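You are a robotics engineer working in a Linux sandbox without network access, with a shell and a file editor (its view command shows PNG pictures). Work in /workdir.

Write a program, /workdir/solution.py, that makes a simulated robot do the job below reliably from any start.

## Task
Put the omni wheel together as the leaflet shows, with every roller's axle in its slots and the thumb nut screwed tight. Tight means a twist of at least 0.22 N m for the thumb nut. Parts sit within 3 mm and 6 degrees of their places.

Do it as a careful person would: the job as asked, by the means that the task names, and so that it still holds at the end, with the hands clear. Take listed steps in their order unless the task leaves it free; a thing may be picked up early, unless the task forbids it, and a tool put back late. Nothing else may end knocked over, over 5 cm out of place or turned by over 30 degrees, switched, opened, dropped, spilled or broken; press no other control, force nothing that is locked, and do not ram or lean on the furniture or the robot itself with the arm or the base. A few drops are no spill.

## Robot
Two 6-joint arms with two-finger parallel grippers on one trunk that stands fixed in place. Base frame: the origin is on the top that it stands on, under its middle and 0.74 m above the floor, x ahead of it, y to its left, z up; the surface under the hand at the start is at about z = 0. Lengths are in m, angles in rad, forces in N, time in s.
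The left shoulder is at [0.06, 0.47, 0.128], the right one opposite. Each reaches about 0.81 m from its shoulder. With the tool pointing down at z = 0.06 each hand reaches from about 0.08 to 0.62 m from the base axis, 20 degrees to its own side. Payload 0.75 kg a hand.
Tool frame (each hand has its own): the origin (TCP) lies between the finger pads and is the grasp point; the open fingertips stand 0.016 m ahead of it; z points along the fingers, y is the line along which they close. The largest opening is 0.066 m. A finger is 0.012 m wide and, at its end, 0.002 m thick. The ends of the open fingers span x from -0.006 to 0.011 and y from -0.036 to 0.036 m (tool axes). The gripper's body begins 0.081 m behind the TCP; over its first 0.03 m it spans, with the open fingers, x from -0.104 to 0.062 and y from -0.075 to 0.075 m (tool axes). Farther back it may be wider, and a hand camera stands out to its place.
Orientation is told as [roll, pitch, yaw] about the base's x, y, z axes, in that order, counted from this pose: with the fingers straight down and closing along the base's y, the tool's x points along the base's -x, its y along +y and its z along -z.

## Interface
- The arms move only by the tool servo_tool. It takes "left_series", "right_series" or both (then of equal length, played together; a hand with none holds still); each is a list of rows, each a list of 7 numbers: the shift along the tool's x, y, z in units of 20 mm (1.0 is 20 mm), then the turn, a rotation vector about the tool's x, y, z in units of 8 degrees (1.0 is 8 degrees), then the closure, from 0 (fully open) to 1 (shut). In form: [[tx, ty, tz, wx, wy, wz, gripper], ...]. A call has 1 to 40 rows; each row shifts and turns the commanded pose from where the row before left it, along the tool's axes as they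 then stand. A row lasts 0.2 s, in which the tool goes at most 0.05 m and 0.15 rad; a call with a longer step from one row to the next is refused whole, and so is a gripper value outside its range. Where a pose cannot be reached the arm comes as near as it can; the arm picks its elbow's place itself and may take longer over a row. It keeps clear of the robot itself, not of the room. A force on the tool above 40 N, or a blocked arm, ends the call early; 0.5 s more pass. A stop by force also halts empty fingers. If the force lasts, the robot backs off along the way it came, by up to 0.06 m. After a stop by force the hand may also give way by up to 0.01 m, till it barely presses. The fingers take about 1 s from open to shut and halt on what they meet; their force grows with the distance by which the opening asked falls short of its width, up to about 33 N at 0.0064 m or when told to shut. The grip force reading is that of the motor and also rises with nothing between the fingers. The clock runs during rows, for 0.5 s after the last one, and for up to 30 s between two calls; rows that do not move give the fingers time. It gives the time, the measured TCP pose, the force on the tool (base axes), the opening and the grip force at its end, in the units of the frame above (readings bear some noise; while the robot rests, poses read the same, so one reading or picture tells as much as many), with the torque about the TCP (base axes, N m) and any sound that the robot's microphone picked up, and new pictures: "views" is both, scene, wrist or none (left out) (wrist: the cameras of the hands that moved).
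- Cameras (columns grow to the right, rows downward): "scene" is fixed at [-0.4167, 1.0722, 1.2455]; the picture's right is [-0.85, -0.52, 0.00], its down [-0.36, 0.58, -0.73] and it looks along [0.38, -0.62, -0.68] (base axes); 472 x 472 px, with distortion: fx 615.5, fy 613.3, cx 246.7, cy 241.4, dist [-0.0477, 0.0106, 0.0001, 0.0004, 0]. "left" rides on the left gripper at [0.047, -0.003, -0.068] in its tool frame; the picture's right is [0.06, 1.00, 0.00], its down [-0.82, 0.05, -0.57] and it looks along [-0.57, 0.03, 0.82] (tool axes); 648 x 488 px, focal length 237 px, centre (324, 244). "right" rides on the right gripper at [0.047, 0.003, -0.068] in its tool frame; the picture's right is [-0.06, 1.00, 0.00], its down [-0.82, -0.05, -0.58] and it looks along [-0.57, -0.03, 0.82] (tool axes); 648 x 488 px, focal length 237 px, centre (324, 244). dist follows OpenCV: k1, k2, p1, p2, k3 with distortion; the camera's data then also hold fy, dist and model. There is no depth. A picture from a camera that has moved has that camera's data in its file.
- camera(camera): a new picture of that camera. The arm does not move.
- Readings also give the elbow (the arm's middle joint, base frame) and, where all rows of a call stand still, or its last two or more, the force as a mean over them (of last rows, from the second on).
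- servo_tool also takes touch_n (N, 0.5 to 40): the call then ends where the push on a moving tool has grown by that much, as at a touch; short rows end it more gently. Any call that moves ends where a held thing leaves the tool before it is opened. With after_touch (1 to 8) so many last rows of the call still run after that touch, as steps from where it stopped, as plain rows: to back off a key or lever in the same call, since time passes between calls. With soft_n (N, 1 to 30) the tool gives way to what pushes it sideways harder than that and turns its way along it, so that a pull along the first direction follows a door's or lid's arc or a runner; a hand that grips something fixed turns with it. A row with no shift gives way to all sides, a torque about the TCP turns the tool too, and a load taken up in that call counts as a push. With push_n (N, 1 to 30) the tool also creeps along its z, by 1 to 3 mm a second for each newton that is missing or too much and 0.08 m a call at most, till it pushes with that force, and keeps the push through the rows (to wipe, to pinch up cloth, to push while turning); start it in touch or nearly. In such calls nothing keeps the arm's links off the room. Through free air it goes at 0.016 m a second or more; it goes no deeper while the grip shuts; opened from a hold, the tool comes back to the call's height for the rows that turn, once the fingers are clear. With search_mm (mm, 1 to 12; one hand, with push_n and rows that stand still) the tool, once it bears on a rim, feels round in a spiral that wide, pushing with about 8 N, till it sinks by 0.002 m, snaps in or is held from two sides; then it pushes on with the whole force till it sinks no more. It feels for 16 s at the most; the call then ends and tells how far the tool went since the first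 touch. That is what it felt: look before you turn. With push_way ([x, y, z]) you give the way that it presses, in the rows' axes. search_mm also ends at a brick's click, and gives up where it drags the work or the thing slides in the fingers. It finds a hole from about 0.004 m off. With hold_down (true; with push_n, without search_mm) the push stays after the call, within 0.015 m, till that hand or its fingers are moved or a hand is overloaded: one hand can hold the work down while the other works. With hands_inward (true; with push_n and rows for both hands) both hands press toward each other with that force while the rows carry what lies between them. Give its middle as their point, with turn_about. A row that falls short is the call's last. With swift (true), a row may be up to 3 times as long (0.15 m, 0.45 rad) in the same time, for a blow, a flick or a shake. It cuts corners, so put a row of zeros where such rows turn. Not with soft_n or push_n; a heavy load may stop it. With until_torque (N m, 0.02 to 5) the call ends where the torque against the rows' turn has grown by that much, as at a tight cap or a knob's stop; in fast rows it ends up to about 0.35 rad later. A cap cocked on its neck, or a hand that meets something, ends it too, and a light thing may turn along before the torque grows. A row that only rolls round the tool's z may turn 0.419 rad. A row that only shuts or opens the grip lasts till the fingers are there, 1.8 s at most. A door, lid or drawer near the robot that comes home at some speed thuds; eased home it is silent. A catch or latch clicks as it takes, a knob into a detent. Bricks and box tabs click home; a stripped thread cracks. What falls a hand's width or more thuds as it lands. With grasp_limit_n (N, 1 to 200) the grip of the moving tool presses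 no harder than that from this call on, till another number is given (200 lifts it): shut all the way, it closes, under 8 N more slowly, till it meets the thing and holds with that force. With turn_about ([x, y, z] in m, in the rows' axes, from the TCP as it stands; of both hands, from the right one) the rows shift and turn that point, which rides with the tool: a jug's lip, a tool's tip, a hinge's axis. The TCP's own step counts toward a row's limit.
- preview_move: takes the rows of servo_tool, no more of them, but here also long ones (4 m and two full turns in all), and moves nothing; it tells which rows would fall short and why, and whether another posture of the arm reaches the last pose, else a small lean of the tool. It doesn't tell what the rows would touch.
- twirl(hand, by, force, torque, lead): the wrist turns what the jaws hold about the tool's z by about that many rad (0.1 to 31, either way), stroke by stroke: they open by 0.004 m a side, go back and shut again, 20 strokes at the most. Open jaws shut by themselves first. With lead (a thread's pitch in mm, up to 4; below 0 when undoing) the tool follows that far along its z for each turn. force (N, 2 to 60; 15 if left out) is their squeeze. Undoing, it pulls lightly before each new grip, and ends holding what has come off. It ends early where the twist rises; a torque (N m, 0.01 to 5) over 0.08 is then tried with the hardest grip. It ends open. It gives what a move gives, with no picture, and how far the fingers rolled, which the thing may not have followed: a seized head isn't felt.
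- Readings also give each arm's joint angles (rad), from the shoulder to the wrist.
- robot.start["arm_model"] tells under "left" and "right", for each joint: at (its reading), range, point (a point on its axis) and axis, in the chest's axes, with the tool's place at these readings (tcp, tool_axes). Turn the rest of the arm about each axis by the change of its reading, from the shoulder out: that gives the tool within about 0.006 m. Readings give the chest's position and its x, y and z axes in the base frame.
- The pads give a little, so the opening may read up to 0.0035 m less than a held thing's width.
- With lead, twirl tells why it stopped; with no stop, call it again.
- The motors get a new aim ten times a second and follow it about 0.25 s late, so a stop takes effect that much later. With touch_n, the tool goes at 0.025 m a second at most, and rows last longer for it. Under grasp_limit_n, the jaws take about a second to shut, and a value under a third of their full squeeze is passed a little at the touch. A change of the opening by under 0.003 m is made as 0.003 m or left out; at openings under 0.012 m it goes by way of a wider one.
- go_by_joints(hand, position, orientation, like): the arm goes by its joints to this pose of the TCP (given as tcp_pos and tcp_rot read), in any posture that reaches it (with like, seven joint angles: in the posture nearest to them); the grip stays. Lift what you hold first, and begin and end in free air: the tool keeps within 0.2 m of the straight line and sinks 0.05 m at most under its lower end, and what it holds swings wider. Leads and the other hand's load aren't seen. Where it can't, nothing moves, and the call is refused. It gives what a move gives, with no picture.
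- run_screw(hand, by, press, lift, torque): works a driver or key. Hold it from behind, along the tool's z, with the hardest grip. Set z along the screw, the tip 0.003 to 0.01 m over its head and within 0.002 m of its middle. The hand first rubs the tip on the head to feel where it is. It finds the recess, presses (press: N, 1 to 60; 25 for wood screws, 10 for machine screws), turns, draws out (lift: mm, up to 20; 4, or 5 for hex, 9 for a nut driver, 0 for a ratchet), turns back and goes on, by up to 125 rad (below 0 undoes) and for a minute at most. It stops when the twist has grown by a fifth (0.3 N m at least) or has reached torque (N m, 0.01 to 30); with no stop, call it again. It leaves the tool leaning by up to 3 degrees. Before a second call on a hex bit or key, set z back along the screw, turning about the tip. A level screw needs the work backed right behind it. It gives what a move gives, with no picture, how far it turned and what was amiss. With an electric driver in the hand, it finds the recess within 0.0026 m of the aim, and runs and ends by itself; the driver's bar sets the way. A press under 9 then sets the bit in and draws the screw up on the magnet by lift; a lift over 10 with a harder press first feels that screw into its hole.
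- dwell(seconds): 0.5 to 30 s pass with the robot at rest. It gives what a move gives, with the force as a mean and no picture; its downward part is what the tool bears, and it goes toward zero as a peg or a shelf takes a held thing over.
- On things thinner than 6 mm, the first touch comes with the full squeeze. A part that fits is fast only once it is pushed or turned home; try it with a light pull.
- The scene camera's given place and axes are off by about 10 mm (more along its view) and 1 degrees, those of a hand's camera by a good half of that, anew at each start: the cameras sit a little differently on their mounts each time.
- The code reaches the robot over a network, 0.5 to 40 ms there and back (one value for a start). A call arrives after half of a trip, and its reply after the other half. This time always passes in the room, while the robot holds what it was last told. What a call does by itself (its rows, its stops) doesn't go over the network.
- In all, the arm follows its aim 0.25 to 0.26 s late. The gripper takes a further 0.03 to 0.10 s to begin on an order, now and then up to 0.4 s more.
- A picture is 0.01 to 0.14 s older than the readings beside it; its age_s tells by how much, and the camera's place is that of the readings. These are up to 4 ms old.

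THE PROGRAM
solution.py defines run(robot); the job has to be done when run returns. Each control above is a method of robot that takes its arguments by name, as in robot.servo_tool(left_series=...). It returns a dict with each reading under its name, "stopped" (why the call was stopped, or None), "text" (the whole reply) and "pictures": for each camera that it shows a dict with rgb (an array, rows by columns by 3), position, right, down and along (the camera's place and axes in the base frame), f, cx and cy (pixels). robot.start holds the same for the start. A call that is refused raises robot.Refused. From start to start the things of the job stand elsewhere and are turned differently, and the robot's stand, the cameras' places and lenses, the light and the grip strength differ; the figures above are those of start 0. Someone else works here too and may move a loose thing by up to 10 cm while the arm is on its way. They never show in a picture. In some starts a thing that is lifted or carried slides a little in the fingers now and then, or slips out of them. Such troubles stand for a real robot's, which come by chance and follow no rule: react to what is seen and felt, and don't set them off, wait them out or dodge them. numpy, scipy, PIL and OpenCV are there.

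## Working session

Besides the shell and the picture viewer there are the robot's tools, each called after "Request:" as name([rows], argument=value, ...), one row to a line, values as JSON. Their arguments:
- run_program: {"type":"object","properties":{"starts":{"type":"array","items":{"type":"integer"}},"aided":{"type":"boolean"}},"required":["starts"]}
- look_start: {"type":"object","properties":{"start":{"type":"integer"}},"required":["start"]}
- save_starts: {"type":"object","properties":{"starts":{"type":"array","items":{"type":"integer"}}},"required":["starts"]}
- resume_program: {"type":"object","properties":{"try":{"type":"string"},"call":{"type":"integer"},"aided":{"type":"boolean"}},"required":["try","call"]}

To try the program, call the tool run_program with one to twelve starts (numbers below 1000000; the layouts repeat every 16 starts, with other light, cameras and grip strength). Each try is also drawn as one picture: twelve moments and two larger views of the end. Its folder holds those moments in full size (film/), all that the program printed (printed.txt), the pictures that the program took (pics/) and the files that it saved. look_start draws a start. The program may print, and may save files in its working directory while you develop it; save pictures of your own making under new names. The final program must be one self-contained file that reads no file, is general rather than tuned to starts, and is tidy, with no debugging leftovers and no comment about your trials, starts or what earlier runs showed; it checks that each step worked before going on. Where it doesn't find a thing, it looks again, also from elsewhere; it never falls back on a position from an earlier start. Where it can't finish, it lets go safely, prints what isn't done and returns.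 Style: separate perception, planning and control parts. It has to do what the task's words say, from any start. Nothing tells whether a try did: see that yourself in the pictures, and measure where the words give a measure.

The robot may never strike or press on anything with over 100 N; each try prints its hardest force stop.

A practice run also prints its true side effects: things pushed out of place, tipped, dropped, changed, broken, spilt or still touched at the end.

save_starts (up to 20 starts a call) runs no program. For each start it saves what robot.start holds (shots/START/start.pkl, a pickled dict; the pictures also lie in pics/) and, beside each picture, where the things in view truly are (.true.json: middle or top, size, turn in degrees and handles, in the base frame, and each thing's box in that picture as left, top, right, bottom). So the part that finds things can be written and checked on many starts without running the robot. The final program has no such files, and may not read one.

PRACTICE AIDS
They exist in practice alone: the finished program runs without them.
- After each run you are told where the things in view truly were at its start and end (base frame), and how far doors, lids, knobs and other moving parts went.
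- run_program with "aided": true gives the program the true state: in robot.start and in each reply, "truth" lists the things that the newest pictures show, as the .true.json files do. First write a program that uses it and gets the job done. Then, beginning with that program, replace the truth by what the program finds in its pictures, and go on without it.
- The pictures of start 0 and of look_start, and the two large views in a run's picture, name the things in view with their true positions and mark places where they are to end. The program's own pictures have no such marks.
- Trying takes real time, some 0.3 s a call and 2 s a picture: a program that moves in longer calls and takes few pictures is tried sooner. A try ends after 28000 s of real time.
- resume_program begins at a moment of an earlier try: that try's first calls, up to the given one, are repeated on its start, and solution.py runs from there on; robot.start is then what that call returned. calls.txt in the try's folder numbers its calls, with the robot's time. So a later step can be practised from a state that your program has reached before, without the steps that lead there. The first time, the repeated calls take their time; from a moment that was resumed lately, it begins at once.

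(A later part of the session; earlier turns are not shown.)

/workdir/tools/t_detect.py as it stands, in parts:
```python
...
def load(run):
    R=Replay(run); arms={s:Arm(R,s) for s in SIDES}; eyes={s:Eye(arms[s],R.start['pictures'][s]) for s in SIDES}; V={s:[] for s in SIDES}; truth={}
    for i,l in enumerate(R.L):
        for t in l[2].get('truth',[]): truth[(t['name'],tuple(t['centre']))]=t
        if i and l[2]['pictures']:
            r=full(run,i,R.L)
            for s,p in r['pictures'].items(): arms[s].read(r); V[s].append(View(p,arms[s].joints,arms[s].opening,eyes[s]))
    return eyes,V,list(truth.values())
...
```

```bash
cd /workdir; cat src/e_planning.py src/f_control.py
```

```text
# ======================================================================================
# Planning
# ======================================================================================

PAD_MIDDLE = 2.0                   # where the finger pads lie along the tool's x
HOPELESS = 20.0                    # stands for the cost of what no arm can do
MIDDLE = shift(265.0, 0.0)         # both arms work well around here
OPENINGS = {"roller": 44.0, "hub": 40.0, "blue": 52.0, "black": 64.0, "nut": 56.0}
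HEADROOM = {"roller": 40.0, "hub": 45.0, "blue": 80.0, "black": 55.0, "nut": 32.0}
STROKE, SHORT_STROKE = 270 * DEG, 90 * DEG      # of the wrist on the nut: alone, and beside the other hand
BODY_BOXES = np.array([[(-25, -75, -106), (25, 75, -79)],            # opposite corners of: the rail
                       [(20, -12, -96), (62, 12, -72)],              # the camera
                       [(-106, -26, -145), (-24, 26, -94)],          # the box across from it
                       [(-42, -42, -235), (42, 42, -106)]], float)   # the wrist
BODY = np.array([point for box in BODY_BOXES
                 for point in product(*(np.linspace(low, high, 2 + int((high - low) / 45)) for low, high in box.T))])
FINGER = np.array([(x, y, z) for z, y, span in (
    (16, 1.4, (-2.5, 7.6)), (2, 7.7, (-7.5, 10.4)), (-12, 14, (-12.5, 13)),
    (-25, 19.8, (-17.2, 15.7)), (-40, 29, (-23, 24)), (-58, 36, (-32, 26))) for x in np.linspace(*span, 3)])
OUTLINES = {"roller": prism(polygon(BARREL, 6), -AXLE_HALF, AXLE_HALF), "nut": prism(polygon(NUT_RADIUS, 6), 0, 14),
            **{name: np.vstack([prism(polygon(radius, 12), 0, 20) for radius in (RIM, 44, 22)]) for name in STARS}}


def grips(name):
    """Tool poses, in a part's own axes, in which it can be held, and how much each is disliked."""
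    if name == "roller":
        tilts = np.array([0, -14, 14, -28, 28]) * DEG
        return inverse(LYING) @ turn(1, tilts) @ TOOL_DOWN @ shift(-PAD_MIDDLE, 0, -8), 1.2 * tilts ** 2
    spins = [15 * DEG] if name == "nut" else np.arange(4) * STEP / 4
    spins, tilts = np.array(list(product(spins, np.array([0, -10, 10, -20, 20]) * DEG))).T
    grasp = turn(2, spins) @ turn(1, tilts) @ TOOL_DOWN @ shift(-PAD_MIDDLE * (name != "nut"), 0, -FINGER_TIP)
    grasp[:, 2, 3] += {"hub": 60.0, "blue": BLUE_TOP, "black": BLACK_TOP, "nut": 2.5}[name] + 2 + 5 * np.abs(tilts)
    return grasp, 6 * tilts ** 2


def like_poses(name, pose, fitted):
    """Poses of a part that look the same as this one (a site, for a roller), and how much each is disliked."""
    if name != "roller":
        count = 12 if name == "nut" else 5
        return pose @ turn(2, np.arange(count) * 2 * np.pi / count), np.zeros(count)
    leans = np.array([12, 20, 28] if fitted else [0, -12, 12, -24, 24]) * DEG
    leaning = pose @ turn(0, leans)
    return np.concatenate([leaning, leaning @ turn(2, np.pi)]) @ LYING, np.tile(0.8 * leans ** 2, 2)


def brace_approach(tools):
    return shift(z=8) @ tools @ shift(z=-35)


def gap_to(points, pillars):
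    """Least distance of each set of points (... x n x 3) from the pillars."""
    level = np.hypot(points[..., :1] - pillars[:, 0], points[..., 1:2] - pillars[:, 1]) - pillars[:, 2]
    return np.maximum(level, points[..., 2:] - pillars[:, 3]).min((-1, -2), initial=500.0)


def gap_between(tools, others):
    """Least distance between the bodies of hands in these poses."""
    def one_way(pose):
        points = carry(pose, BODY)[..., None, :]
        outside = np.maximum(np.maximum(BODY_BOXES[:, 0] - points, points - BODY_BOXES[:, 1]), 0)
        return np.linalg.norm(outside, axis=-1).min((-1, -2))

    return np.minimum(one_way(inverse(others) @ tools), one_way(inverse(tools) @ others))


@dataclass
class Transfer:
    """One arm's way to carry a part: its pose where it lies, where it goes, and the tool's pose on it."""
    name: str
    side: str
    source: np.ndarray
    target: np.ndarray
    grip: np.ndarray
    cost: float


class Planner:
    """Plans in the world as it is now, or as it would be with the wheel elsewhere."""

    def __init__(self, world, eyes, wheel=None):
        self.world, self.eyes = world, eyes
        self.wheel = world.wheel if wheel is None else wheel
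        self.pillars = world.pillars(self.wheel)

    # ---- room

    def gap_to_leaflet(self, points):
        faces = SHAPES["leaflet"].faces
        return (carry(inverse(self.world.leaflet), points) @ faces[:, :3].T + faces[:, 3]).max(-1).min(-1)

    def body_room(self, tools):
        points = carry(tools, BODY)
        return np.minimum.reduce([gap_to(points, self.pillars + [0, 0, 8, 0]),
                                  self.gap_to_leaflet(points), points[..., 2].min(-1)])

    def finger_room(self, tools, opening, pillars, load=None):
        held = [carry(load.pose, OUTLINES[load.name])] if load else []
        points = carry(tools, np.vstack([*on_both_fingers(FINGER, opening), *held]))
        return np.minimum(gap_to(points, pillars), self.gap_to_leaflet(points))

    def free_spots(self, name):
        """Places on the table, well apart, where a part has room; the best first."""
        pillars = self.world.pillars(None) if name == "hub" else self.pillars
        spots = np.array(list(product(np.arange(110, 420, 10.0), np.arange(-300, 301, 10.0), [0.0])))
        room = np.minimum(gap_to(spots[:, None], pillars), self.gap_to_leaflet(spots[:, None]) - 50)
        room -= RIM if name in STARS else 25
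        chosen = []
        for k in np.argsort(np.linalg.norm(spots - MIDDLE[:3, 3], axis=1) - 3 * np.minimum(room, 25)):
            if room[k] > 10 and len(chosen) < 30 and all(np.linalg.norm(spots[k] - other) > 28 for other in chosen):
                chosen.append(spots[k])
        return [shift(*spot[:2], BARREL * (name == "roller")) for spot in chosen]

    # ---- grasps

    def strain(self, side, tools, name, place):
        """How awkward these tool poses are for working on a part at a place; infinite if they won't do."""
        pillars = self.world.pillars(self.wheel, holders=name != "roller")
        pillars = pillars[np.hypot(*(pillars[:, :2] - place[:2, 3]).T) > pillars[:, 2] - 2]
        slack = joint_slack(self.eyes[side].joints(np.array([tools, shift(z=HEADROOM[name]) @ tools]))).min(0)
        cost, able = np.full(slack.shape, np.inf), slack > 0.03
        if able.any():
            body = self.body_room(tools[able])
            fingers = self.finger_room(tools[able], OPENINGS[name], pillars)
            awkward = 1.5 * np.exp(-slack[able] / 0.25) + 3 * np.exp(-body / 12) + 0.5 * np.exp(-fingers / 3)
            cost[able] = np.where((body > 5) & (fingers > 0), awkward, np.inf)
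        return cost

    def options(self, side, name, pose, fitted=False, grip=None):
        """Like poses of a part, and for each grip (rows) and pose: the cost of working there, the wrist's roll."""
        poses, dislike = like_poses(name, pose, fitted)
        tools = poses[None] @ (GRIPS[name][0] if grip is None else grip[None])[:, None]
        cost = self.strain(side, tools, name, pose) + dislike
        if fitted and name == "nut":
            cost[1:] = np.inf
        return poses, cost, np.nan_to_num(self.eyes[side].joints(tools)[..., 5])

    def ends(self, name, pose, fitted=False):
        return {side: self.options(side, name, pose, fitted) for side in SIDES}

    @staticmethod
    def join(name, source, target):
        """The least awkward transfer between two ends."""
        ways, (choices, dislike) = [], GRIPS[name]
        for side in SIDES:
            (sources, picking, roll_from), (targets, placing, roll_to) = source[side], target[side]
            cost = (picking[:, :, None] + placing[:, None] + dislike[:, None, None]
                    + 0.03 * np.abs(roll_from[:, :, None] - roll_to[:, None]))
            grip, first, second = np.unravel_index(cost.argmin(), cost.shape)
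            ways.append(Transfer(name, side, sources[first], targets[second], choices[grip], min(cost.min(), HOPELESS)))
        return min(ways, key=lambda way: way.cost)

    def fitting(self, name):
        """The transfer of a plate or the nut onto the wheel."""
        return self.join(name, self.ends(name, self.world.pose(name)), self.ends(name, self.wheel @ ON_HUB[name], True))

    def roller_shares(self):
        """Shares out the loose rollers among the empty pockets: (star, pocket, transfer) for each."""
        pockets = [(name, k) for name, filled in self.world.filled.items() for k in range(5) if k not in filled]
        if not pockets or not self.world.rollers:
            return []
        sources = [self.ends("roller", site) for site in self.world.rollers]
        targets = [self.ends("roller", self.wheel @ ON_HUB[name] @ seat(name, k), True) for name, k in pockets]
        ways = [[self.join("roller", source, target) for target in targets] for source in sources]
        costs = np.array([[way.cost for way in row] for row in ways]) * [1 + 0.2 * (name == self.world.top) for name, _ in pockets]
        later = [2 * HOPELESS * (name != self.world.top) for name, _ in pockets]
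        return [(*pockets[p], ways[r][p]) for r, p in zip(*linear_sum_assignment(costs + later))]

    def relay(self, name, source, target):
        """The transfer to a free spot from which a part can go on to its target."""
        first, last = self.ends(name, source), self.ends(name, target, True)
        legs = [(self.join(name, first, spot), self.join(name, spot, last))
                for spot in (self.ends(name, pose) for pose in self.free_spots(name))]
        legs = [pair for pair in legs if max(pair[0].cost, pair[1].cost) < HOPELESS]
        return min(legs, key=lambda pair: pair[0].cost + pair[1].cost)[0] if legs else None

    def outlook(self):
        """How awkward the rest of the job is."""
        total = sum(way.cost * (1 + 0.5 * (name == self.world.top)) for name, _, way in self.roller_shares())
        for name in ("blue", "black", "nut"):
            if name not in self.world.stack:
                placing = min(cost.min() for _, cost, _ in self.ends(name, self.wheel @ ON_HUB[name], True).values())
                direct = self.fitting(name).cost if self.world.knows(name) else HOPELESS
                total += min(direct, 2 + placing) * (3 if name == "nut" else 1)
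        return total

    def better_stand(self, gain):
        """The transfer of the wheel to where the rest of the job is easier by the given gain, or None."""
        stands = [shift(*spot[:2, 3]) @ turn(2, heading(self.wheel[:, 0]) + k * STEP / 4)
                  for spot in self.free_spots("hub")[:8] + [self.wheel] for k in range(4)]
        here, least, best = self.ends("hub", self.wheel), self.outlook() - gain, None
        for stand in stands:
            there = Planner(self.world, self.eyes, stand)
            way = self.join("hub", here, there.ends("hub", stand))
            turned = way.target @ inverse(way.source) @ self.wheel
            if way.cost < HOPELESS and (cost := Planner(self.world, self.eyes, turned).outlook()) < least:
                least, best = cost, way
        return best

    def destination(self, side, joints, load, pose, fitted=False):
        """Of the poses like the given one, that to which this arm best takes what it holds, and its cost."""
        poses, cost, roll = self.options(side, load.name, pose, fitted, inverse(load.pose))
        cost = cost[0] + 0.03 * np.abs(roll[0] - joints[5])
        return poses[cost.argmin()], min(cost.min(), HOPELESS)

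    def turner(self):
        """The side that best turns the nut on the stud."""
        ends = self.ends("nut", self.wheel @ ON_HUB["nut"], True)
        return min(SIDES, key=lambda side: ends[side][1].min())

    def brace(self, side, turner):
        """A pose in which one hand presses on the black plate, and the wrist roll at which the other,
        the turner, can start short strokes on the nut beside it; None if there is none."""
        heads = self.wheel @ ON_HUB["black"] @ turn(2, (np.arange(5) + 0.5) * STEP) @ shift(54, 0, BLACK_TOP)
        swing, lean, roll = np.array(list(product(range(-45, 46, 15), (50, 55, 60), (-90, -30, 0, 30, 90)))).T * DEG
        manners = turn(2, swing) @ turn(1, lean) @ TOOL_DOWN @ shift(2, 0, -FINGER_TIP) @ turn(2, roll)
        tools = (heads[:, None] @ manners).reshape(-1, 4, 4)
        slack = joint_slack(self.eyes[side].joints(np.array([tools, brace_approach(tools)]))).min(0)
        room = np.minimum(self.body_room(tools), self.body_room(brace_approach(tools)))
        cost = 1.5 * np.exp(-slack / 0.25) + 3 * np.exp(-room / 12) + np.tile(0.3 * swing ** 2 + 4 * (lean - lean.min()), 5)
        able = [k for k in np.argsort(cost)[:80] if slack[k] > 0.03 and room[k] > 5]
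        joints = np.tile(self.eyes[turner].joints(self.wheel @ ON_HUB["nut"] @ GRIPS["nut"][0][0]), (21, 1))
        joints[:, 5] = np.arange(-150, 151, 15) * DEG
        turners, width = self.eyes[turner].tool(joints), int(round(SHORT_STROKE / (15 * DEG))) + 3
        choices = []
        for k in able:
            gaps = np.minimum(gap_between(tools[k], turners), self.body_room(turners))
            for first in range(len(joints) - width + 1):
                if (gap := gaps[first:first + width].min()) > 8:
                    choices.append((cost[k] + 4 * np.exp(-gap / 15), k, joints[first + 1, 5], gap))
        if not choices:
            return None
        note("brace", np.round(min(choices), 2), slack[min(choices)[1]], room[min(choices)[1]], np.round([x[min(choices)[1] % len(swing)] / DEG for x in (swing, lean, roll)]))
        _, k, start, _ = min(choices)
        return tools[k], start

    # ---- ways

    def line(self, side, tools):
        """Joint angles along straight lines through these tool poses, or None if they leave the arm's reach."""
        way = [tools[0]]
        for start, end in zip(tools, tools[1:]):
            swing = Rotation.from_matrix(start[:3, :3].T @ end[:3, :3]).as_rotvec()
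            step = end[:3, 3] - start[:3, 3]
            for share in np.linspace(0, 1, 2 + int(np.linalg.norm(step) / 15 + np.linalg.norm(swing) / 0.15))[1:]:
                way.append(shift(*share * step) @ start @ twisted(np.r_[share * swing, 0, 0, 0]))
        joints = self.eyes[side].joints(np.array(way))
        return joints if joint_slack(joints).min() > -0.06 else None

    def rise(self, side, joints, level):
        """Joint angles up to a level, straight up or, near the end of the reach, drawing back."""
        tool = self.eyes[side].tool(joints)
        height = max(level - tool[2, 3], 0)
        back = unit(self.eyes[side].shoulder - tool[:3, 3]) * [1, 1, 0]
        ways = (self.line(side, [tool, shift(*height * (UP + share * back)) @ tool]) for share in (0, 0.5, 1))
        return next((way for way in ways if way is not None), None)

    def route(self, side, joints, goal, opening, load=None):
        """Joint angles along a way to a tool pose that keeps off everything, or None."""
        eye, best, least = self.eyes[side], None, np.inf
        if joint_slack(eye.joints(goal)) < -0.03:
            return None
        for level in (0, 100, 140, 190, 250):
            up, down = self.rise(side, joints, level), self.rise(side, eye.joints(goal), level)
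            if up is None or down is None:
                continue
            for detour in (0, -70, 70, -150):
                middle = eye.joints(shift(detour, 0, 0.2 * abs(detour)) @ eye.tool((up[-1] + down[-1]) / 2))
                if joint_slack(middle) < -0.06:
                    continue
                path = np.vstack([up[:-1], np.linspace(up[-1], middle, 14)[:-1],
                                  np.linspace(middle, down[-1], 14), down[-2::-1]])
                tools = eye.tool(path)
                room = np.minimum(self.body_room(tools), self.finger_room(tools, opening, self.pillars, load))
                gone = np.r_[0, np.cumsum(np.linalg.norm(np.diff(tools[:, :2, 3], axis=0), axis=1))]
                wanted = np.minimum(25, np.minimum(room[0] + gone / 2, room[-1] + (gone[-1] - gone) / 2))
                cost = np.linalg.norm(np.diff(tools[:, :3, 3], axis=0), axis=1).sum() + 60 * np.max(wanted - room)
                if cost < least and np.all(room > np.minimum(wanted - 6, 6)):
                    best, least = path, cost
        return best


GRIPS = {name: grips(name) for name in OPENINGS}
# ======================================================================================
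# Control
# ======================================================================================

FULL_OPENING = 66.0
MIRROR = {"left": np.array([-1, 1, 1, -1, 1, -1]), "right": np.ones(6)}


def tool_jacobian(shoulder, joints):
    """Twist of the tool for each joint's turn (6 x 6)."""
    nudged = tool_pose(shoulder, joints + 1e-5 * np.eye(6))
    return twist_between(tool_pose(shoulder, joints), nudged).T / 1e-5


def joint_sag(joints):
    """How far the command must lie from a joint to bear its load."""
    return (gravity_load(joints) * [0, -2.7, -3.3, -10, -3, 0] + [0, 0, 7.1, 0, 0, 0]) / 1000


def joint_drag(joints):
    """How far the command must lead a moving joint to overcome its friction."""
    return (np.abs(gravity_load(joints)) * [0, 1.8, 1.3, 3, 0, 0] + [2.0, 6.0, 1.3, 1.9, 3.0, 3.0]) / 1000


class Arm:
    """One arm with its gripper, driven in terms of the joint angles that it reads."""

    def __init__(self, robot, side):
        self.robot, self.side = robot, side
        start = robot.start
        self.shoulder = 1000 * (np.array(start["arm_model"][side]["point"][1]) + start["chest position"])
        self.closure = 0.0
        self.payload = 0.0
        self.read(start)
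        self.aim = self.joints

    def read(self, reply):
        """Takes the joint angles that agree best with both the joint and the tool readings."""
        side = self.side
        joints = np.delete(reply[side + "_joint angles"], 2) * MIRROR[side]
        axes = Rotation.from_euler("xyz", reply[side + "_tcp_rot"]).as_matrix()
        told = pose_of(axes, 1000 * np.array(reply[side + "_tcp_pos"])) @ TOOL_DOWN
        weight = 1 / np.array([8e-4] * 3 + [0.13] * 3)
        rows = tool_jacobian(self.shoulder, joints) * weight[:, None]
        miss = twist_between(tool_pose(self.shoulder, joints), told) * weight
        self.joints = joints + np.linalg.solve(rows.T @ rows + np.eye(6) / 5e-4 ** 2, rows.T @ miss)
        self.opening = 1000 * reply[side + "_gripper_width"]
        self.reply = reply

    def sag(self, joints):
        return joint_sag(joints) * (1 + self.payload * np.array([0, 0.7, 2.0, 0, 0, 0]))

    def anchor(self):
        """Gives the servo an absolute command for where the arm stands, so that its aim is known."""
        self.aim = self.joints + self.sag(self.joints)
        tool = tool_pose(self.shoulder, self.aim)
        angles = Rotation.from_matrix((tool @ TOOL_DOWN)[:3, :3]).as_euler("xyz")
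        try:
            self.read(self.robot.go_by_joints(hand=self.side, position=(tool[:3, 3] / 1000).tolist(),
                                              orientation=angles.tolist()))
        except self.robot.Refused:
            self.aim = self.joints

    def send(self, rows, **options):
        try:
            self.read(self.robot.servo_tool(**{self.side + "_series": rows}, **options))
        except self.robot.Refused as refusal:
            raise Setback(f"the {self.side} arm refused: {refusal}") from None

    def rows(self, aims):
        tools = tool_pose(self.shoulder, np.vstack([self.aim, aims]))
        steps = twist_between(tools[:-1], tools[1:])
        return np.c_[steps[:, 3:] / 20, steps[:, :3] / (8 * DEG), np.full(len(steps), self.closure)].tolist()

    def play(self, aims, **options):
        """Commands these joint angles, one a row. Returns why the robot stopped, or None."""
        for first in range(0, len(aims), 40):
            part = aims[first:first + 40]
            self.send(self.rows(part), **options)
            self.aim = part[-1]
            text = self.reply["text"]
            stop = self.reply["stopped"] or (text if "out of reach" in text or "short" in text else None)
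            if stop:
                self.anchor()
                return stop
        return None

    def follow(self, path, speed=150.0, **options):
        """Eases along a path of joint angles that starts at the present ones, leading the friction."""
        tools = tool_pose(self.shoulder, path)
        steps = twist_between(tools[:-1], tools[1:])
        rows = np.maximum(np.linalg.norm(steps[:, 3:], axis=1) / (0.2 * speed),
                          np.linalg.norm(steps[:, :3], axis=1) / 0.11) + 1e-9
        clock = np.r_[0, np.cumsum(rows)]
        count = int(np.ceil(clock[-1] * 1.15)) + 4
        pace = np.minimum(np.minimum(np.arange(count), np.arange(count)[::-1]) + 1, max(4, count // 8))
        times = np.r_[0, np.cumsum(pace) / pace.sum()] * clock[-1]
        way = np.stack([np.interp(times, clock, joint) for joint in path.T], 1)
        lead = np.clip(np.diff(way, axis=0) / (np.diff(times) / clock[-1])[:, None] / 0.003, -1, 1)
        aims = way[1:] + self.sag(way[1:]) + joint_drag(way[1:]) * lead
        rest = aims[-1] - 0.6 * joint_drag(path[-1]) * lead[-1]
        return self.play(np.vstack([aims, aims[-1], aims[-1], rest]), **options)

    def settle(self, goal, gauge, tries=8):
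        """Nudges waist, shoulder and elbow until each row of the gauge, applied to the tool's miss, is within 1."""
        rows = gauge @ tool_jacobian(self.shoulder, goal)[3:]
        drag, sag, stuck = joint_drag(goal), self.sag(goal), np.zeros(6)
        for _ in range(tries):
            miss = rows @ (goal - self.joints)
            if np.abs(miss).max() < 1:
                break
            step = np.r_[np.linalg.solve(rows[:, :3].T @ rows[:, :3] + np.eye(3) / 0.004 ** 2, rows[:, :3].T @ miss), 0, 0, 0]
            way = np.sign(step) * (np.abs(rows * step).max(0) > 0.35)
            lead, before = self.aim - self.joints - sag, self.joints
            pushing = np.maximum(way * lead, 0.7 * drag) + np.maximum(np.abs(step), 0.0006) * (0.9 + 0.5 * stuck)
            lead = np.where(way != 0, way * np.minimum(pushing, 2 * drag + 0.004 + np.abs(step)),
                            np.clip(lead, -0.4 * drag, 0.4 * drag))
            if self.play(np.tile(self.joints + sag + lead, (2, 1))):
                return False
            stuck = (stuck + 1) * (way != 0) * (way * (self.joints - before) < 0.2 * np.abs(step))
        return bool(np.abs(rows @ (goal - self.joints)).max() < 1)

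    def roll(self, angle, pace=0.3, **options):
        """Rolls the wrist alone, by at most the pace in each row. Returns the torque that then opposes it."""
        count = int(np.ceil(abs(angle) / pace)) or 1
        still = [0] * 6 + [self.closure]
        self.send([[0] * 5 + [angle / count / (8 * DEG), self.closure]] * count + [still] * 2, **options)
        self.aim = self.aim + [0, 0, 0, 0, 0, angle]
        if stop := self.reply["stopped"]:
            self.anchor()
            raise Setback(f"the {self.side} wrist was stopped: {stop}")
        return -np.sign(angle) * tool_pose(self.shoulder, self.joints)[:3, 2] @ self.reply[self.side + "_ft_torque"]

    def press(self, force, way):
        """Presses along a direction of the tool's axes, and keeps pressing until the arm is next moved."""
        self.send([[0] * 6 + [self.closure]] * 15, push_n=force, push_way=way.tolist(), hold_down=True)

    def eased(self):
        """A command close to the last one that urges no joint on."""
        rest, drag = self.joints + self.sag(self.joints), joint_drag(self.joints)
        return rest + np.clip(self.aim - rest, -0.3 * drag, 0.3 * drag)

    def grip(self, opening, **options):
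        self.closure = float(np.clip(1 - opening / FULL_OPENING, 0, 1))
        self.play(np.tile(self.aim, (2, 1)), **options)

    def picture(self):
        self.play(self.eased()[None], views="wrist")
        return self.reply["pictures"][self.side]
```

Request:
resume_program(try="015_start15", call=372, aided=true)

```text
start 15: the program ran to its end; ended at 895 s after 89 calls; force stops 0; side effects: none; picture: runs/021_start15/film.png
truly, at the start (base frame, m): wheel hub middle [0.34, -0.027, 0.042], turned -104.0 degrees; blue hub plate middle [0.252, 0.342, 0.021], turned 9.0 degrees; black hub plate middle [0.15, -0.295, 0.012], turned 87.0 degrees; roller middle [0.146, 0.146, 0.021], turned -5.0 degrees; roller middle [0.204, 0.141, 0.021], turned -5.0 degrees; roller middle [0.261, 0.136, 0.021], turned -5.0 degrees; roller middle [0.32, 0.131, 0.021], turned 175.0 degrees; roller middle [0.378, 0.126, 0.021], turned 175.0 degrees; roller middle [0.204, -0.161, 0.021], turned 1.0 degrees; roller middle [0.262, -0.16, 0.021], turned 1.0 degrees; roller middle [0.32, -0.159, 0.021], turned 1.0 degrees; roller middle [0.379, -0.158, 0.021], turned -179.0 degrees; roller middle [0.437, -0.157, 0.021], turned -179.0 degrees; thumb nut middle [0.201, -0.042, 0.007], turned 20.0 degrees; roller holder middle [0.262, 0.136, 0.011], turned -95.0 degrees; roller holder middle [0.32, -0.159, 0.011], turned -89.0 degrees
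truly, at the end (base frame, m): wheel hub middle [0.363, -0.015, 0.042], turned -175.0 degrees; blue hub plate middle [0.362, -0.015, 0.039], turned -176.0 degrees; black hub plate middle [0.36, -0.015, 0.06], turned 4.0 degrees; roller middle [0.414, -0.011, 0.045], turned 5.0 degrees; roller middle [0.342, 0.033, 0.015], turned -67.0 degrees; roller middle [0.374, 0.036, 0.045], turned -103.0 degrees; roller middle [0.407, -0.042, 0.015], turned 149.0 degrees; roller middle [0.401, 0.02, 0.015], turned -139.0 degrees; roller middle [0.31, -0.019, 0.015], turned 5.0 degrees; roller middle [0.35, -0.065, 0.015], turned 77.0 degrees; roller middle [0.322, -0.048, 0.045], turned 41.0 degrees; roller middle [0.318, 0.012, 0.045], turned -32.0 degrees; roller middle [0.381, -0.062, 0.045], turned 112.0 degrees; thumb nut middle [0.362, -0.015, 0.079], turned 116.0 degrees; roller holder middle [0.318, -0.159, 0.011], turned -89.0 degrees; roller holder middle [0.262, 0.136, 0.011], turned -95.0 degrees
(); job.advance(); job.withdraw(); print(job.world.left_to_do())
                   ~~~~~~~~~~~^^
  File "solution.py", line 2124, in advance
    def advance(s): snap(s); REC.save(); return _advance(s)
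                                                ~~~~~~~~^^^
  File "solution.py", line 2004, in advance
    return self.tighten()
           ~~~~~~~~~~~~^^
  File "solution.py", line 1925, in tighten
    nut, helper = self.run_nut_down(hand), self.other(hand)
                  ~~~~~~~~~~~~~~~~~^^^^^^
  File "solution.py", line 1884, in run_nut_down
    hand.arm.roll(angle, push_n=LIGHT_PUSH)
    ~~~~~~~~~~~~~^^^^^^^^^^^^^^^^^^^^^^^^^^
  File "solution.py", line 1473, in roll
    raise Setback(f"the {self.side} wrist was stopped: {stop}")
<run_path>.Setback: the right wrist was stopped: stopped in row 12 (right hand): the held thing left the tool; the commanded pose is now the measured one

89 895s END real 440
```

```bash
cd /workdir; cut -c1-330 runs/021_start15/notes.txt; tail -12 runs/021_start15/calls.txt | cut -c1-300
```

```text
0 0s next nut right 0.39 True
2 722s nut  0.80/80
5 727s pick nut [-0.2  0.3 -0.2]deg [ 0.5  0.5 -0.8]
9 738s load nut 0.61/37
9 738s star black 0.86/141
9 738s nut in hand [-2.8  0.2 22.9] 14.64
10 741s over [ 0.   0.5 14.1]
11 744s down [-0.7 -0.  11.4]
12 750s stroke [-3.7 -1.7  7.3] F [-5.5 -9.6  2.6] T [0.25, 0.04, 0.06] roll 2.47 w 0.03 None 
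15 752s star black 0.81/188
15 752s started nut  0.78/76
15 752s gap 8.07 3.30 -36.80 [('wheel', [0.341, -0.024, 0.042], -107.0, 0), ('thumb', [0.341, -0.025, 0.087], -154.0, 0)]
17 759s at nut [-0.  -0.   0.1]deg [-0.1 -0.5  0.3]
19 765s stroke [-1.3  1.2 -1.6] F [ 4.9  7.9 16.4] T [-0.51, 0.22, 0.11] roll 2.41 w 0.03 None 
22 768s star black 0.83/177
22 768s started nut  0.77/76
22 768s gap 7.41 4.20 -36.90 [('wheel', [0.341, -0.023, 0.042], -108.0, 0), ('thumb', [0.341, -0.025, 0.086], -63.0, 0)]
24 774s at nut [-0.1 -0.1 -0.1]deg [-0.   0.1  0.4]
26 780s stroke [-1.   1.  -1.1] F [4.2 7.9 7.5] T [-0.47, 0.17, 0.11] roll 2.40 w 0.03 None 
29 782s star black 0.87/187
29 782s started nut  0.79/78
29 782s gap 6.47 4.66 -37.13 [('wheel', [0.341, -0.023, 0.042], -108.0, 0), ('thumb', [0.341, -0.025, 0.085], 27.0, 0)]
35 793s at nut [0.1 0.1 0. ]deg [-0.2  0.1  0.4]
37 798s stroke [-0.8  0.7 -1.7] F [ 0.4  0.3 12.6] T [-0.19, -0.05, 0.15] roll 2.39 w 0.03 None 
40 801s star black 0.87/187
40 801s started nut  0.76/74
40 801s gap 5.50 5.24 -37.08 [('wheel', [0.341, -0.023, 0.042], -108.0, 0), ('thumb', [0.341, -0.025, 0.084], 118.0, 0)]
42 808s at nut [-0.1  0.1  0. ]deg [ 0.4 -0.  -0.1]
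44 813s stroke [-2.3  1.9 -1.2] F [ 7.1 11.4 15.5] T [-0.52, 0.22, 0.1] roll 2.38 w 0.03 None 
47 816s star black 0.85/196
47 816s started nut  0.80/78
47 816s gap 4.54 7.42 -38.34 [('wheel', [0.341, -0.022, 0.042], -109.0, 0), ('thumb', [0.341, -0.024, 0.083], -151.0, 0)]
52 825s at nut [-0.2 -0.3 -0.1]deg [0.1 0.4 0.7]
54 831s stroke [-1.7  1.4 -1.6] F [ 5.7  8.6 15.2] T [-0.56, 0.3, 0.08] roll 2.36 w 0.03 None 
57 834s star black 0.83/193
57 834s started nut  0.76/74
57 834s gap 3.63 10.62 -41.03 [('wheel', [0.341, -0.022, 0.042], -112.0, 0), ('thumb', [0.34, -0.023, 0.082], -60.0, 0)]
61 842s at nut [-0.1 -0.1 -0.2]deg [-0.2 -0.1  0.5]
63 847s stroke [-0.4  2.1 -1.6] F [ 5.8  6.6 13.8] T [-0.44, 0.47, 0.08] roll 2.36 w 0.03 None 
66 850s star black 0.83/183
66 850s started nut  0.77/75
66 850s gap 2.78 13.43 -43.58 [('wheel', [0.342, -0.02, 0.042], -114.0, 0), ('thumb', [0.341, -0.022, 0.081], 30.0, 0)]
68 857s at nut [-0.1 -0.1 -0.1]deg [0.1 0.2 0.8]
70 862s stroke [-1.5  1.2 -1.4] F [ 6.1  9.9 15.8] T [-0.56, 0.22, 0.08] roll 2.36 w 0.03 None 
73 865s star black 0.84/174
73 865s started nut  0.73/74
73 865s gap 1.82 14.94 -44.25 [('wheel', [0.342, -0.02, 0.042], -115.0, 0), ('thumb', [0.341, -0.021, 0.08], 120.0, 0)]
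77 874s at nut [-0.2 -0.1  0.2]deg [-0.1  0.1  0.5]
79 879s stroke [-0.1  1.  -1.4] F [ -7.6 -12.5   0.6] T [-0.02, -0.05, 0.06] roll 2.34 w 0.03 None 
82 882s star black 0.84/174
82 882s started nut  0.75/73
82 882s gap 0.87 16.73 -45.69 [('wheel', [0.342, -0.019, 0.042], -116.0, 0), ('thumb', [0.341, -0.02, 0.079], -149.0, 0)]
86 890s at nut [-0.  -0.  -0.4]deg [ 0.1 -0.7 -0.9]
89 895s END real 440
450 874.8 s servo_tool
451 879.0 s servo_tool
452 879.7 s go_by_joints
453 881.0 s servo_tool
454 881.8 s servo_tool
455 885.9 s servo_tool
456 888.0 s servo_tool
457 888.9 s servo_tool
458 889.8 s servo_tool
459 891.2 s servo_tool
460 893.9 s servo_tool
461 894.7 s go_by_joints
```

View /workdir/runs/021_start15/film.png

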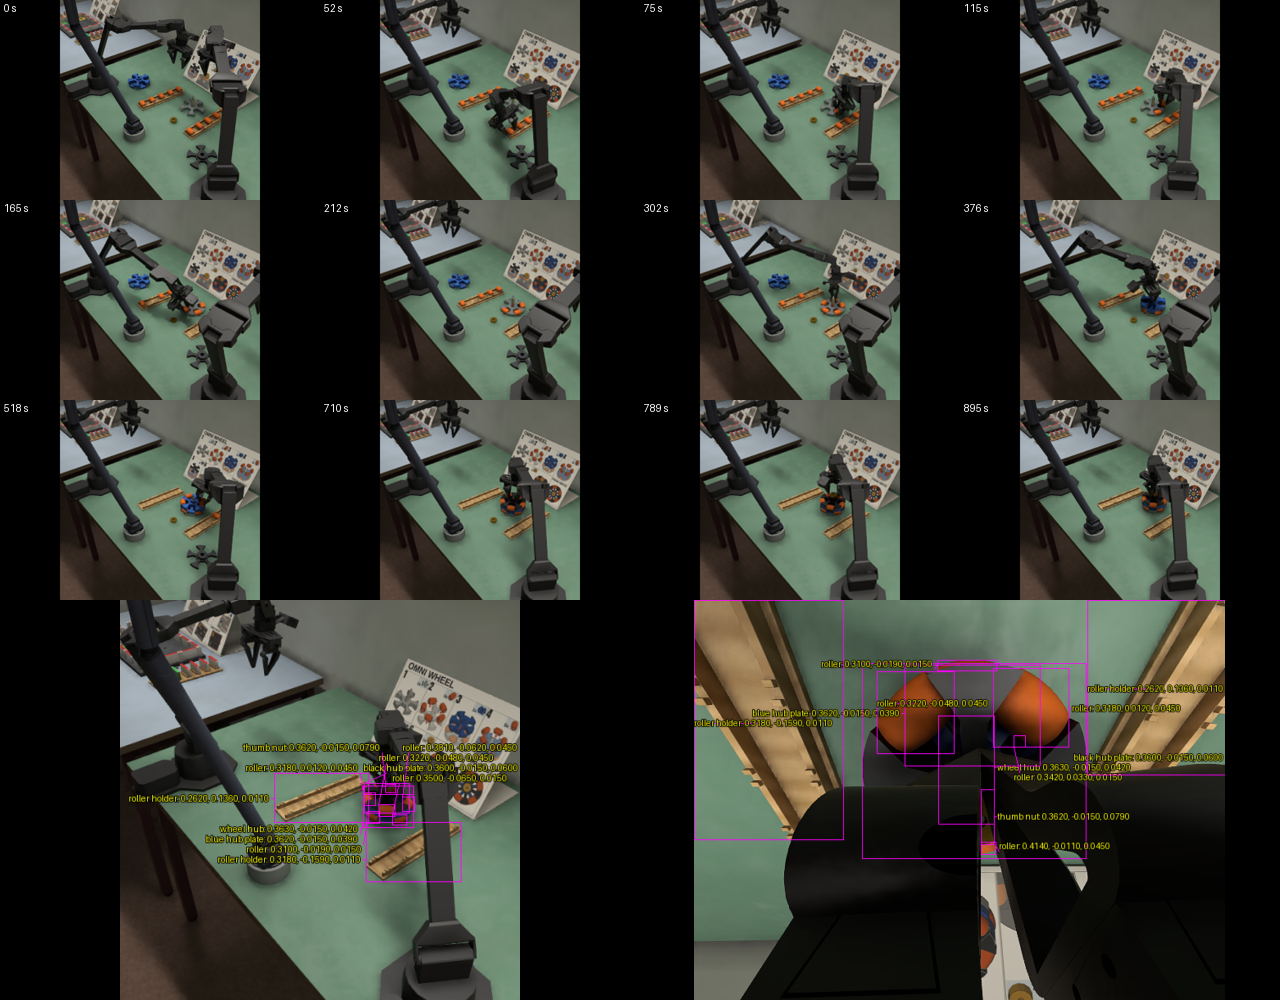

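```bash
cd /workdir; python3 - <<'E'
import pickle,numpy as np
L=pickle.load(open('runs/021_start15/log.pkl','rb'))
for i in range(76,len(L)):
    n,kw,r,t=L[i]
    print(i,n,kw if n!='go_by_joints' else '',r['time_s'],r['right_tcp_pos'],r['right_gripper_width'],r['right_finger_force'],r['right_ft_force'],r['right_ft_torque'],r['right_joint angles'][6],r['stopped'])
    for x in r.get('truth',[]):
        if x['name'] in('thumb nut','wheel hub','black hub plate','blue hub plate'): print('    ',{k:v for k,v in x.items() if k in('name','centre','yaw','tilt','size','top')})
print(L[88][2]['text'])
E
ls runs/021_start15 runs/021_start15/pics | tail -30
```

```text
76 servo_tool {'right_series': 2} 872.6 [0.3394, -0.0199, 0.0923] 0.0563 0.0 [-1.7, -4.3, -7.0] [0.37, -0.12, 0.01] -2.363 None
     {'name': 'wheel hub', 'centre': [0.342, -0.02, 0.042], 'size': [0.125, 0.128, 0.084], 'yaw': -115.0, 'tilt': 0}
     {'name': 'blue hub plate', 'centre': [0.341, -0.021, 0.039], 'size': [0.128, 0.128, 0.041], 'yaw': -116.0, 'tilt': 0}
     {'name': 'black hub plate', 'centre': [0.34, -0.022, 0.06], 'size': [0.125, 0.128, 0.024], 'yaw': 64.0, 'tilt': 0}
     {'name': 'thumb nut', 'centre': [0.341, -0.021, 0.08], 'size': [0.034, 0.034, 0.014], 'yaw': 120.0, 'tilt': 0}
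77 servo_tool {'right_series': 2} 873.5 [0.339, -0.0196, 0.0927] 0.0563 0.0 [2.4, 2.8, -5.1] [0.31, -0.1, 0.0] -2.361 None
     {'name': 'wheel hub', 'centre': [0.342, -0.02, 0.042], 'size': [0.125, 0.128, 0.084], 'yaw': -115.0, 'tilt': 0}
     {'name': 'blue hub plate', 'centre': [0.341, -0.021, 0.039], 'size': [0.128, 0.128, 0.041], 'yaw': -116.0, 'tilt': 0}
     {'name': 'black hub plate', 'centre': [0.34, -0.022, 0.06], 'size': [0.125, 0.128, 0.024], 'yaw': 64.0, 'tilt': 0}
     {'name': 'thumb nut', 'centre': [0.341, -0.021, 0.08], 'size': [0.034, 0.034, 0.014], 'yaw': 120.0, 'tilt': 0}
78 servo_tool {'right_series': 2} 874.8 [0.3384, -0.0197, 0.093] 0.0322 22.8 [6.6, 8.5, 0.1] [-0.23, 0.43, -0.08] -2.363 None
     {'name': 'wheel hub', 'centre': [0.342, -0.02, 0.042], 'size': [0.125, 0.128, 0.084], 'yaw': -115.0, 'tilt': 0}
     {'name': 'blue hub plate', 'centre': [0.341, -0.021, 0.039], 'size': [0.128, 0.128, 0.041], 'yaw': -116.0, 'tilt': 0}
     {'name': 'black hub plate', 'centre': [0.34, -0.022, 0.06], 'size': [0.125, 0.128, 0.024], 'yaw': 64.0, 'tilt': 0}
     {'name': 'thumb nut', 'centre': [0.341, -0.021, 0.08], 'size': [0.034, 0.034, 0.014], 'yaw': 120.0, 'tilt': 0}
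79 servo_tool {'right_series': 18, 'push_n': 3.0} 879.0 [0.3394, -0.0193, 0.0917] 0.0322 22.9 [-7.6, -12.5, 0.6] [-0.02, -0.05, 0.06] 2.342 None
     {'name': 'wheel hub', 'centre': [0.342, -0.019, 0.042], 'size': [0.125, 0.128, 0.084], 'yaw': -116.0, 'tilt': 0}
     {'name': 'blue hub plate', 'centre': [0.341, -0.02, 0.039], 'size': [0.128, 0.128, 0.041], 'yaw': -118.0, 'tilt': 0}
     {'name': 'black hub plate', 'centre': [0.34, -0.021, 0.06], 'size': [0.125, 0.128, 0.024], 'yaw': 62.0, 'tilt': 0}
     {'name': 'thumb nut', 'centre': [0.341, -0.02, 0.079], 'size': [0.034, 0.034, 0.014], 'yaw': -149.0, 'tilt': 0}
80 go_by_joints  879.7 [0.3393, -0.0193, 0.0917] 0.0322 23.2 [-10.8, -16.3, -1.2] [0.39, -0.43, 0.01] 2.342 None
     {'name': 'wheel hub', 'centre': [0.342, -0.019, 0.042], 'size': [0.125, 0.128, 0.084], 'yaw': -116.0, 'tilt': 0}
     {'name': 'blue hub plate', 'centre': [0.341, -0.02, 0.039], 'size': [0.128, 0.128, 0.041], 'yaw': -118.0, 'tilt': 0}
     {'name': 'black hub plate', 'centre': [0.34, -0.021, 0.06], 'size': [0.125, 0.128, 0.024], 'yaw': 62.0, 'tilt': 0}
     {'name': 'thumb nut', 'centre': [0.341, -0.02, 0.079], 'size': [0.034, 0.034, 0.014], 'yaw': -149.0, 'tilt': 0}
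81 servo_tool {'right_series': 2} 881.0 [0.3393, -0.0195, 0.0922] 0.0563 0.1 [-6.6, -11.0, -4.6] [0.37, -0.15, -0.01] 2.342 None
     {'name': 'wheel hub', 'centre': [0.342, -0.019, 0.042], 'size': [0.125, 0.128, 0.084], 'yaw': -116.0, 'tilt': 0}
     {'name': 'blue hub plate', 'centre': [0.341, -0.02, 0.039], 'size': [0.128, 0.128, 0.041], 'yaw': -118.0, 'tilt': 0}
     {'name': 'black hub plate', 'centre': [0.34, -0.021, 0.06], 'size': [0.125, 0.128, 0.024], 'yaw': 62.0, 'tilt': 0}
     {'name': 'thumb nut', 'centre': [0.341, -0.02, 0.079], 'size': [0.034, 0.034, 0.014], 'yaw': -149.0, 'tilt': 0}
82 servo_tool {'right_series': 1, 'views': 'wrist'} 881.8 [0.3394, -0.0195, 0.0924] 0.0563 0.0 [-6.4, -9.4, -4.1] [0.35, -0.16, 0.0] 2.342 None
     {'name': 'wheel hub', 'centre': [0.342, -0.019, 0.042], 'size': [0.125, 0.128, 0.084], 'yaw': -116.0, 'tilt': 0}
     {'name': 'blue hub plate', 'centre': [0.341, -0.02, 0.039], 'size': [0.128, 0.128, 0.041], 'yaw': -118.0, 'tilt': 0}
     {'name': 'black hub plate', 'centre': [0.34, -0.021, 0.06], 'size': [0.125, 0.128, 0.024], 'yaw': 62.0, 'tilt': 0}
     {'name': 'thumb nut', 'centre': [0.341, -0.02, 0.079], 'size': [0.034, 0.034, 0.014], 'yaw': -149.0, 'tilt': 0}
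83 servo_tool {'right_series': 16} 885.9 [0.339, -0.0203, 0.0907] 0.0563 0.0 [-1.0, -2.3, -2.0] [0.17, -0.07, -0.04] -1.84 None
     {'name': 'wheel hub', 'centre': [0.342, -0.019, 0.042], 'size': [0.125, 0.128, 0.084], 'yaw': -116.0, 'tilt': 0}
     {'name': 'blue hub plate', 'centre': [0.341, -0.02, 0.039], 'size': [0.128, 0.128, 0.041], 'yaw': -118.0, 'tilt': 0}
     {'name': 'black hub plate', 'centre': [0.34, -0.021, 0.06], 'size': [0.125, 0.128, 0.024], 'yaw': 62.0, 'tilt': 0}
     {'name': 'thumb nut', 'centre': [0.341, -0.02, 0.079], 'size': [0.034, 0.034, 0.014], 'yaw': -149.0, 'tilt': 0}
84 servo_tool {'right_series': 8} 888.0 [0.3388, -0.019, 0.0905] 0.0563 0.1 [-5.8, -11.5, -3.1] [0.38, -0.1, -0.04] -1.852 None
     {'name': 'wheel hub', 'centre': [0.342, -0.019, 0.042], 'size': [0.125, 0.128, 0.084], 'yaw': -116.0, 'tilt': 0}
     {'name': 'blue hub plate', 'centre': [0.341, -0.02, 0.039], 'size': [0.128, 0.128, 0.041], 'yaw': -118.0, 'tilt': 0}
     {'name': 'black hub plate', 'centre': [0.34, -0.021, 0.06], 'size': [0.125, 0.128, 0.024], 'yaw': 62.0, 'tilt': 0}
     {'name': 'thumb nut', 'centre': [0.341, -0.02, 0.079], 'size': [0.034, 0.034, 0.014], 'yaw': -149.0, 'tilt': 0}
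85 servo_tool {'right_series': 2} 888.9 [0.3385, -0.0187, 0.0909] 0.0563 0.1 [3.6, 7.4, -3.9] [-0.06, -0.02, -0.01] -1.852 None
     {'name': 'wheel hub', 'centre': [0.342, -0.019, 0.042], 'size': [0.125, 0.128, 0.084], 'yaw': -116.0, 'tilt': 0}
     {'name': 'blue hub plate', 'centre': [0.341, -0.02, 0.039], 'size': [0.128, 0.128, 0.041], 'yaw': -118.0, 'tilt': 0}
     {'name': 'black hub plate', 'centre': [0.34, -0.021, 0.06], 'size': [0.125, 0.128, 0.024], 'yaw': 62.0, 'tilt': 0}
     {'name': 'thumb nut', 'centre': [0.341, -0.02, 0.079], 'size': [0.034, 0.034, 0.014], 'yaw': -149.0, 'tilt': 0}
86 servo_tool {'right_series': 2} 889.8 [0.3395, -0.0178, 0.0934] 0.0563 0.0 [-2.6, -3.7, -7.9] [0.31, -0.3, -0.02] -1.854 None
     {'name': 'wheel hub', 'centre': [0.342, -0.019, 0.042], 'size': [0.125, 0.128, 0.084], 'yaw': -116.0, 'tilt': 0}
     {'name': 'blue hub plate', 'centre': [0.341, -0.02, 0.039], 'size': [0.128, 0.128, 0.041], 'yaw': -118.0, 'tilt': 0}
     {'name': 'black hub plate', 'centre': [0.34, -0.021, 0.06], 'size': [0.125, 0.128, 0.024], 'yaw': 62.0, 'tilt': 0}
     {'name': 'thumb nut', 'centre': [0.341, -0.02, 0.079], 'size': [0.034, 0.034, 0.014], 'yaw': -149.0, 'tilt': 0}
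87 servo_tool {'right_series': 2} 891.2 [0.3403, -0.0181, 0.0937] 0.0322 22.7 [11.5, 19.7, 0.3] [-0.58, 0.17, -0.01] -1.854 None
     {'name': 'wheel hub', 'centre': [0.342, -0.018, 0.042], 'size': [0.125, 0.128, 0.084], 'yaw': -116.0, 'tilt': 0}
     {'name': 'blue hub plate', 'centre': [0.341, -0.019, 0.039], 'size': [0.128, 0.128, 0.041], 'yaw': -117.0, 'tilt': 0}
     {'name': 'black hub plate', 'centre': [0.341, -0.021, 0.06], 'size': [0.125, 0.128, 0.024], 'yaw': 63.0, 'tilt': 0}
     {'name': 'thumb nut', 'centre': [0.341, -0.02, 0.079], 'size': [0.034, 0.034, 0.014], 'yaw': -149.0, 'tilt': 0}
88 servo_tool {'right_series': 15, 'push_n': 3.0} 893.9 [0.3358, -0.0145, 0.0889] 0.0 17.8 [-5.5, -9.0, -4.0] [0.21, -0.25, 0.02] 0.948 stopped in row 12 (right hand): the held thing left the tool; the commanded pose is now the measured one
     {'name': 'wheel hub', 'centre': [0.363, -0.015, 0.042], 'size': [0.125, 0.128, 0.084], 'yaw': -175.0, 'tilt': 0}
     {'name': 'blue hub plate', 'centre': [0.362, -0.015, 0.039], 'size': [0.128, 0.128, 0.041], 'yaw': -176.0, 'tilt': 0}
     {'name': 'black hub plate', 'centre': [0.36, -0.015, 0.06], 'size': [0.125, 0.128, 0.024], 'yaw': 4.0, 'tilt': 0}
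     {'name': 'thumb nut', 'centre': [0.362, -0.015, 0.079], 'size': [0.034, 0.034, 0.014], 'yaw': 116.0, 'tilt': 0}
89 go_by_joints  894.7 [0.3358, -0.0147, 0.089] 0.0 17.8 [-7.3, -12.9, -4.9] [0.35, -0.12, 0.02] 0.948 None
     {'name': 'wheel hub', 'centre': [0.363, -0.015, 0.042], 'size': [0.125, 0.128, 0.084], 'yaw': -175.0, 'tilt': 0}
     {'name': 'blue hub plate', 'centre': [0.362, -0.015, 0.039], 'size': [0.128, 0.128, 0.041], 'yaw': -176.0, 'tilt': 0}
     {'name': 'black hub plate', 'centre': [0.36, -0.015, 0.06], 'size': [0.125, 0.128, 0.024], 'yaw': 4.0, 'tilt': 0}
     {'name': 'thumb nut', 'centre': [0.362, -0.015, 0.079], 'size': [0.034, 0.034, 0.014], 'yaw': 116.0, 'tilt': 0}
time_s: 893.9
left_tcp_pos: [0.2791, 0.4398, 0.2777]
left_tcp_rot: [0.003, 0.103, -0.004]
left_ft_force: [0.2, -0.3, 0.0]
left_ft_torque: [0.0, -0.03, -0.07]
left_gripper_width: 0.0661
left_finger_force: 0.0
left_joint angles: [0.129, -0.375, 0.0, 1.787, 0.009, 1.833, 0.126]
left_elbow: [0.0058, 0.4771, 0.4291]
right_tcp_pos: [0.3358, -0.0145, 0.0889]
right_tcp_rot: [0.043, 0.009, 0.061]
right_ft_force: [-5.5, -9.0, -4.0]
right_ft_torque: [0.21, -0.25, 0.02]
right_gripper_width: 0.0
right_finger_force: 17.8
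right_joint angles: [1.014, 0.651, 0.0, 1.059, 0.033, 1.4, 0.948]
right_elbow: [0.1809, -0.2749, 0.33]
right joints allow a turn about the tool's z of: [2.094, -3.84]
chest position: [0.0001, -0.0001, 0.128]
chest axes: [[1.0, 0.0, 0.0], [0.0, 1.0, 0.0], [0.0, 0.0, 1.0]]
stopped in row 12 (right hand): the held thing left the tool; the commanded pose is now the measured one
printed.txt
solution.py
state_0.pkl
state_14.pkl

runs/021_start15/pics:
421_right.json
421_right.png
423_right.json
423_right.png
430_right.json
430_right.png
437_right.json
437_right.png
444_right.json
444_right.png
451_right.json
451_right.png
463_right.json
463_right.png
470_right.json
470_right.png
481_right.json
481_right.png
490_right.json
490_right.png
497_right.json
497_right.png
507_right.json
507_right.png
```

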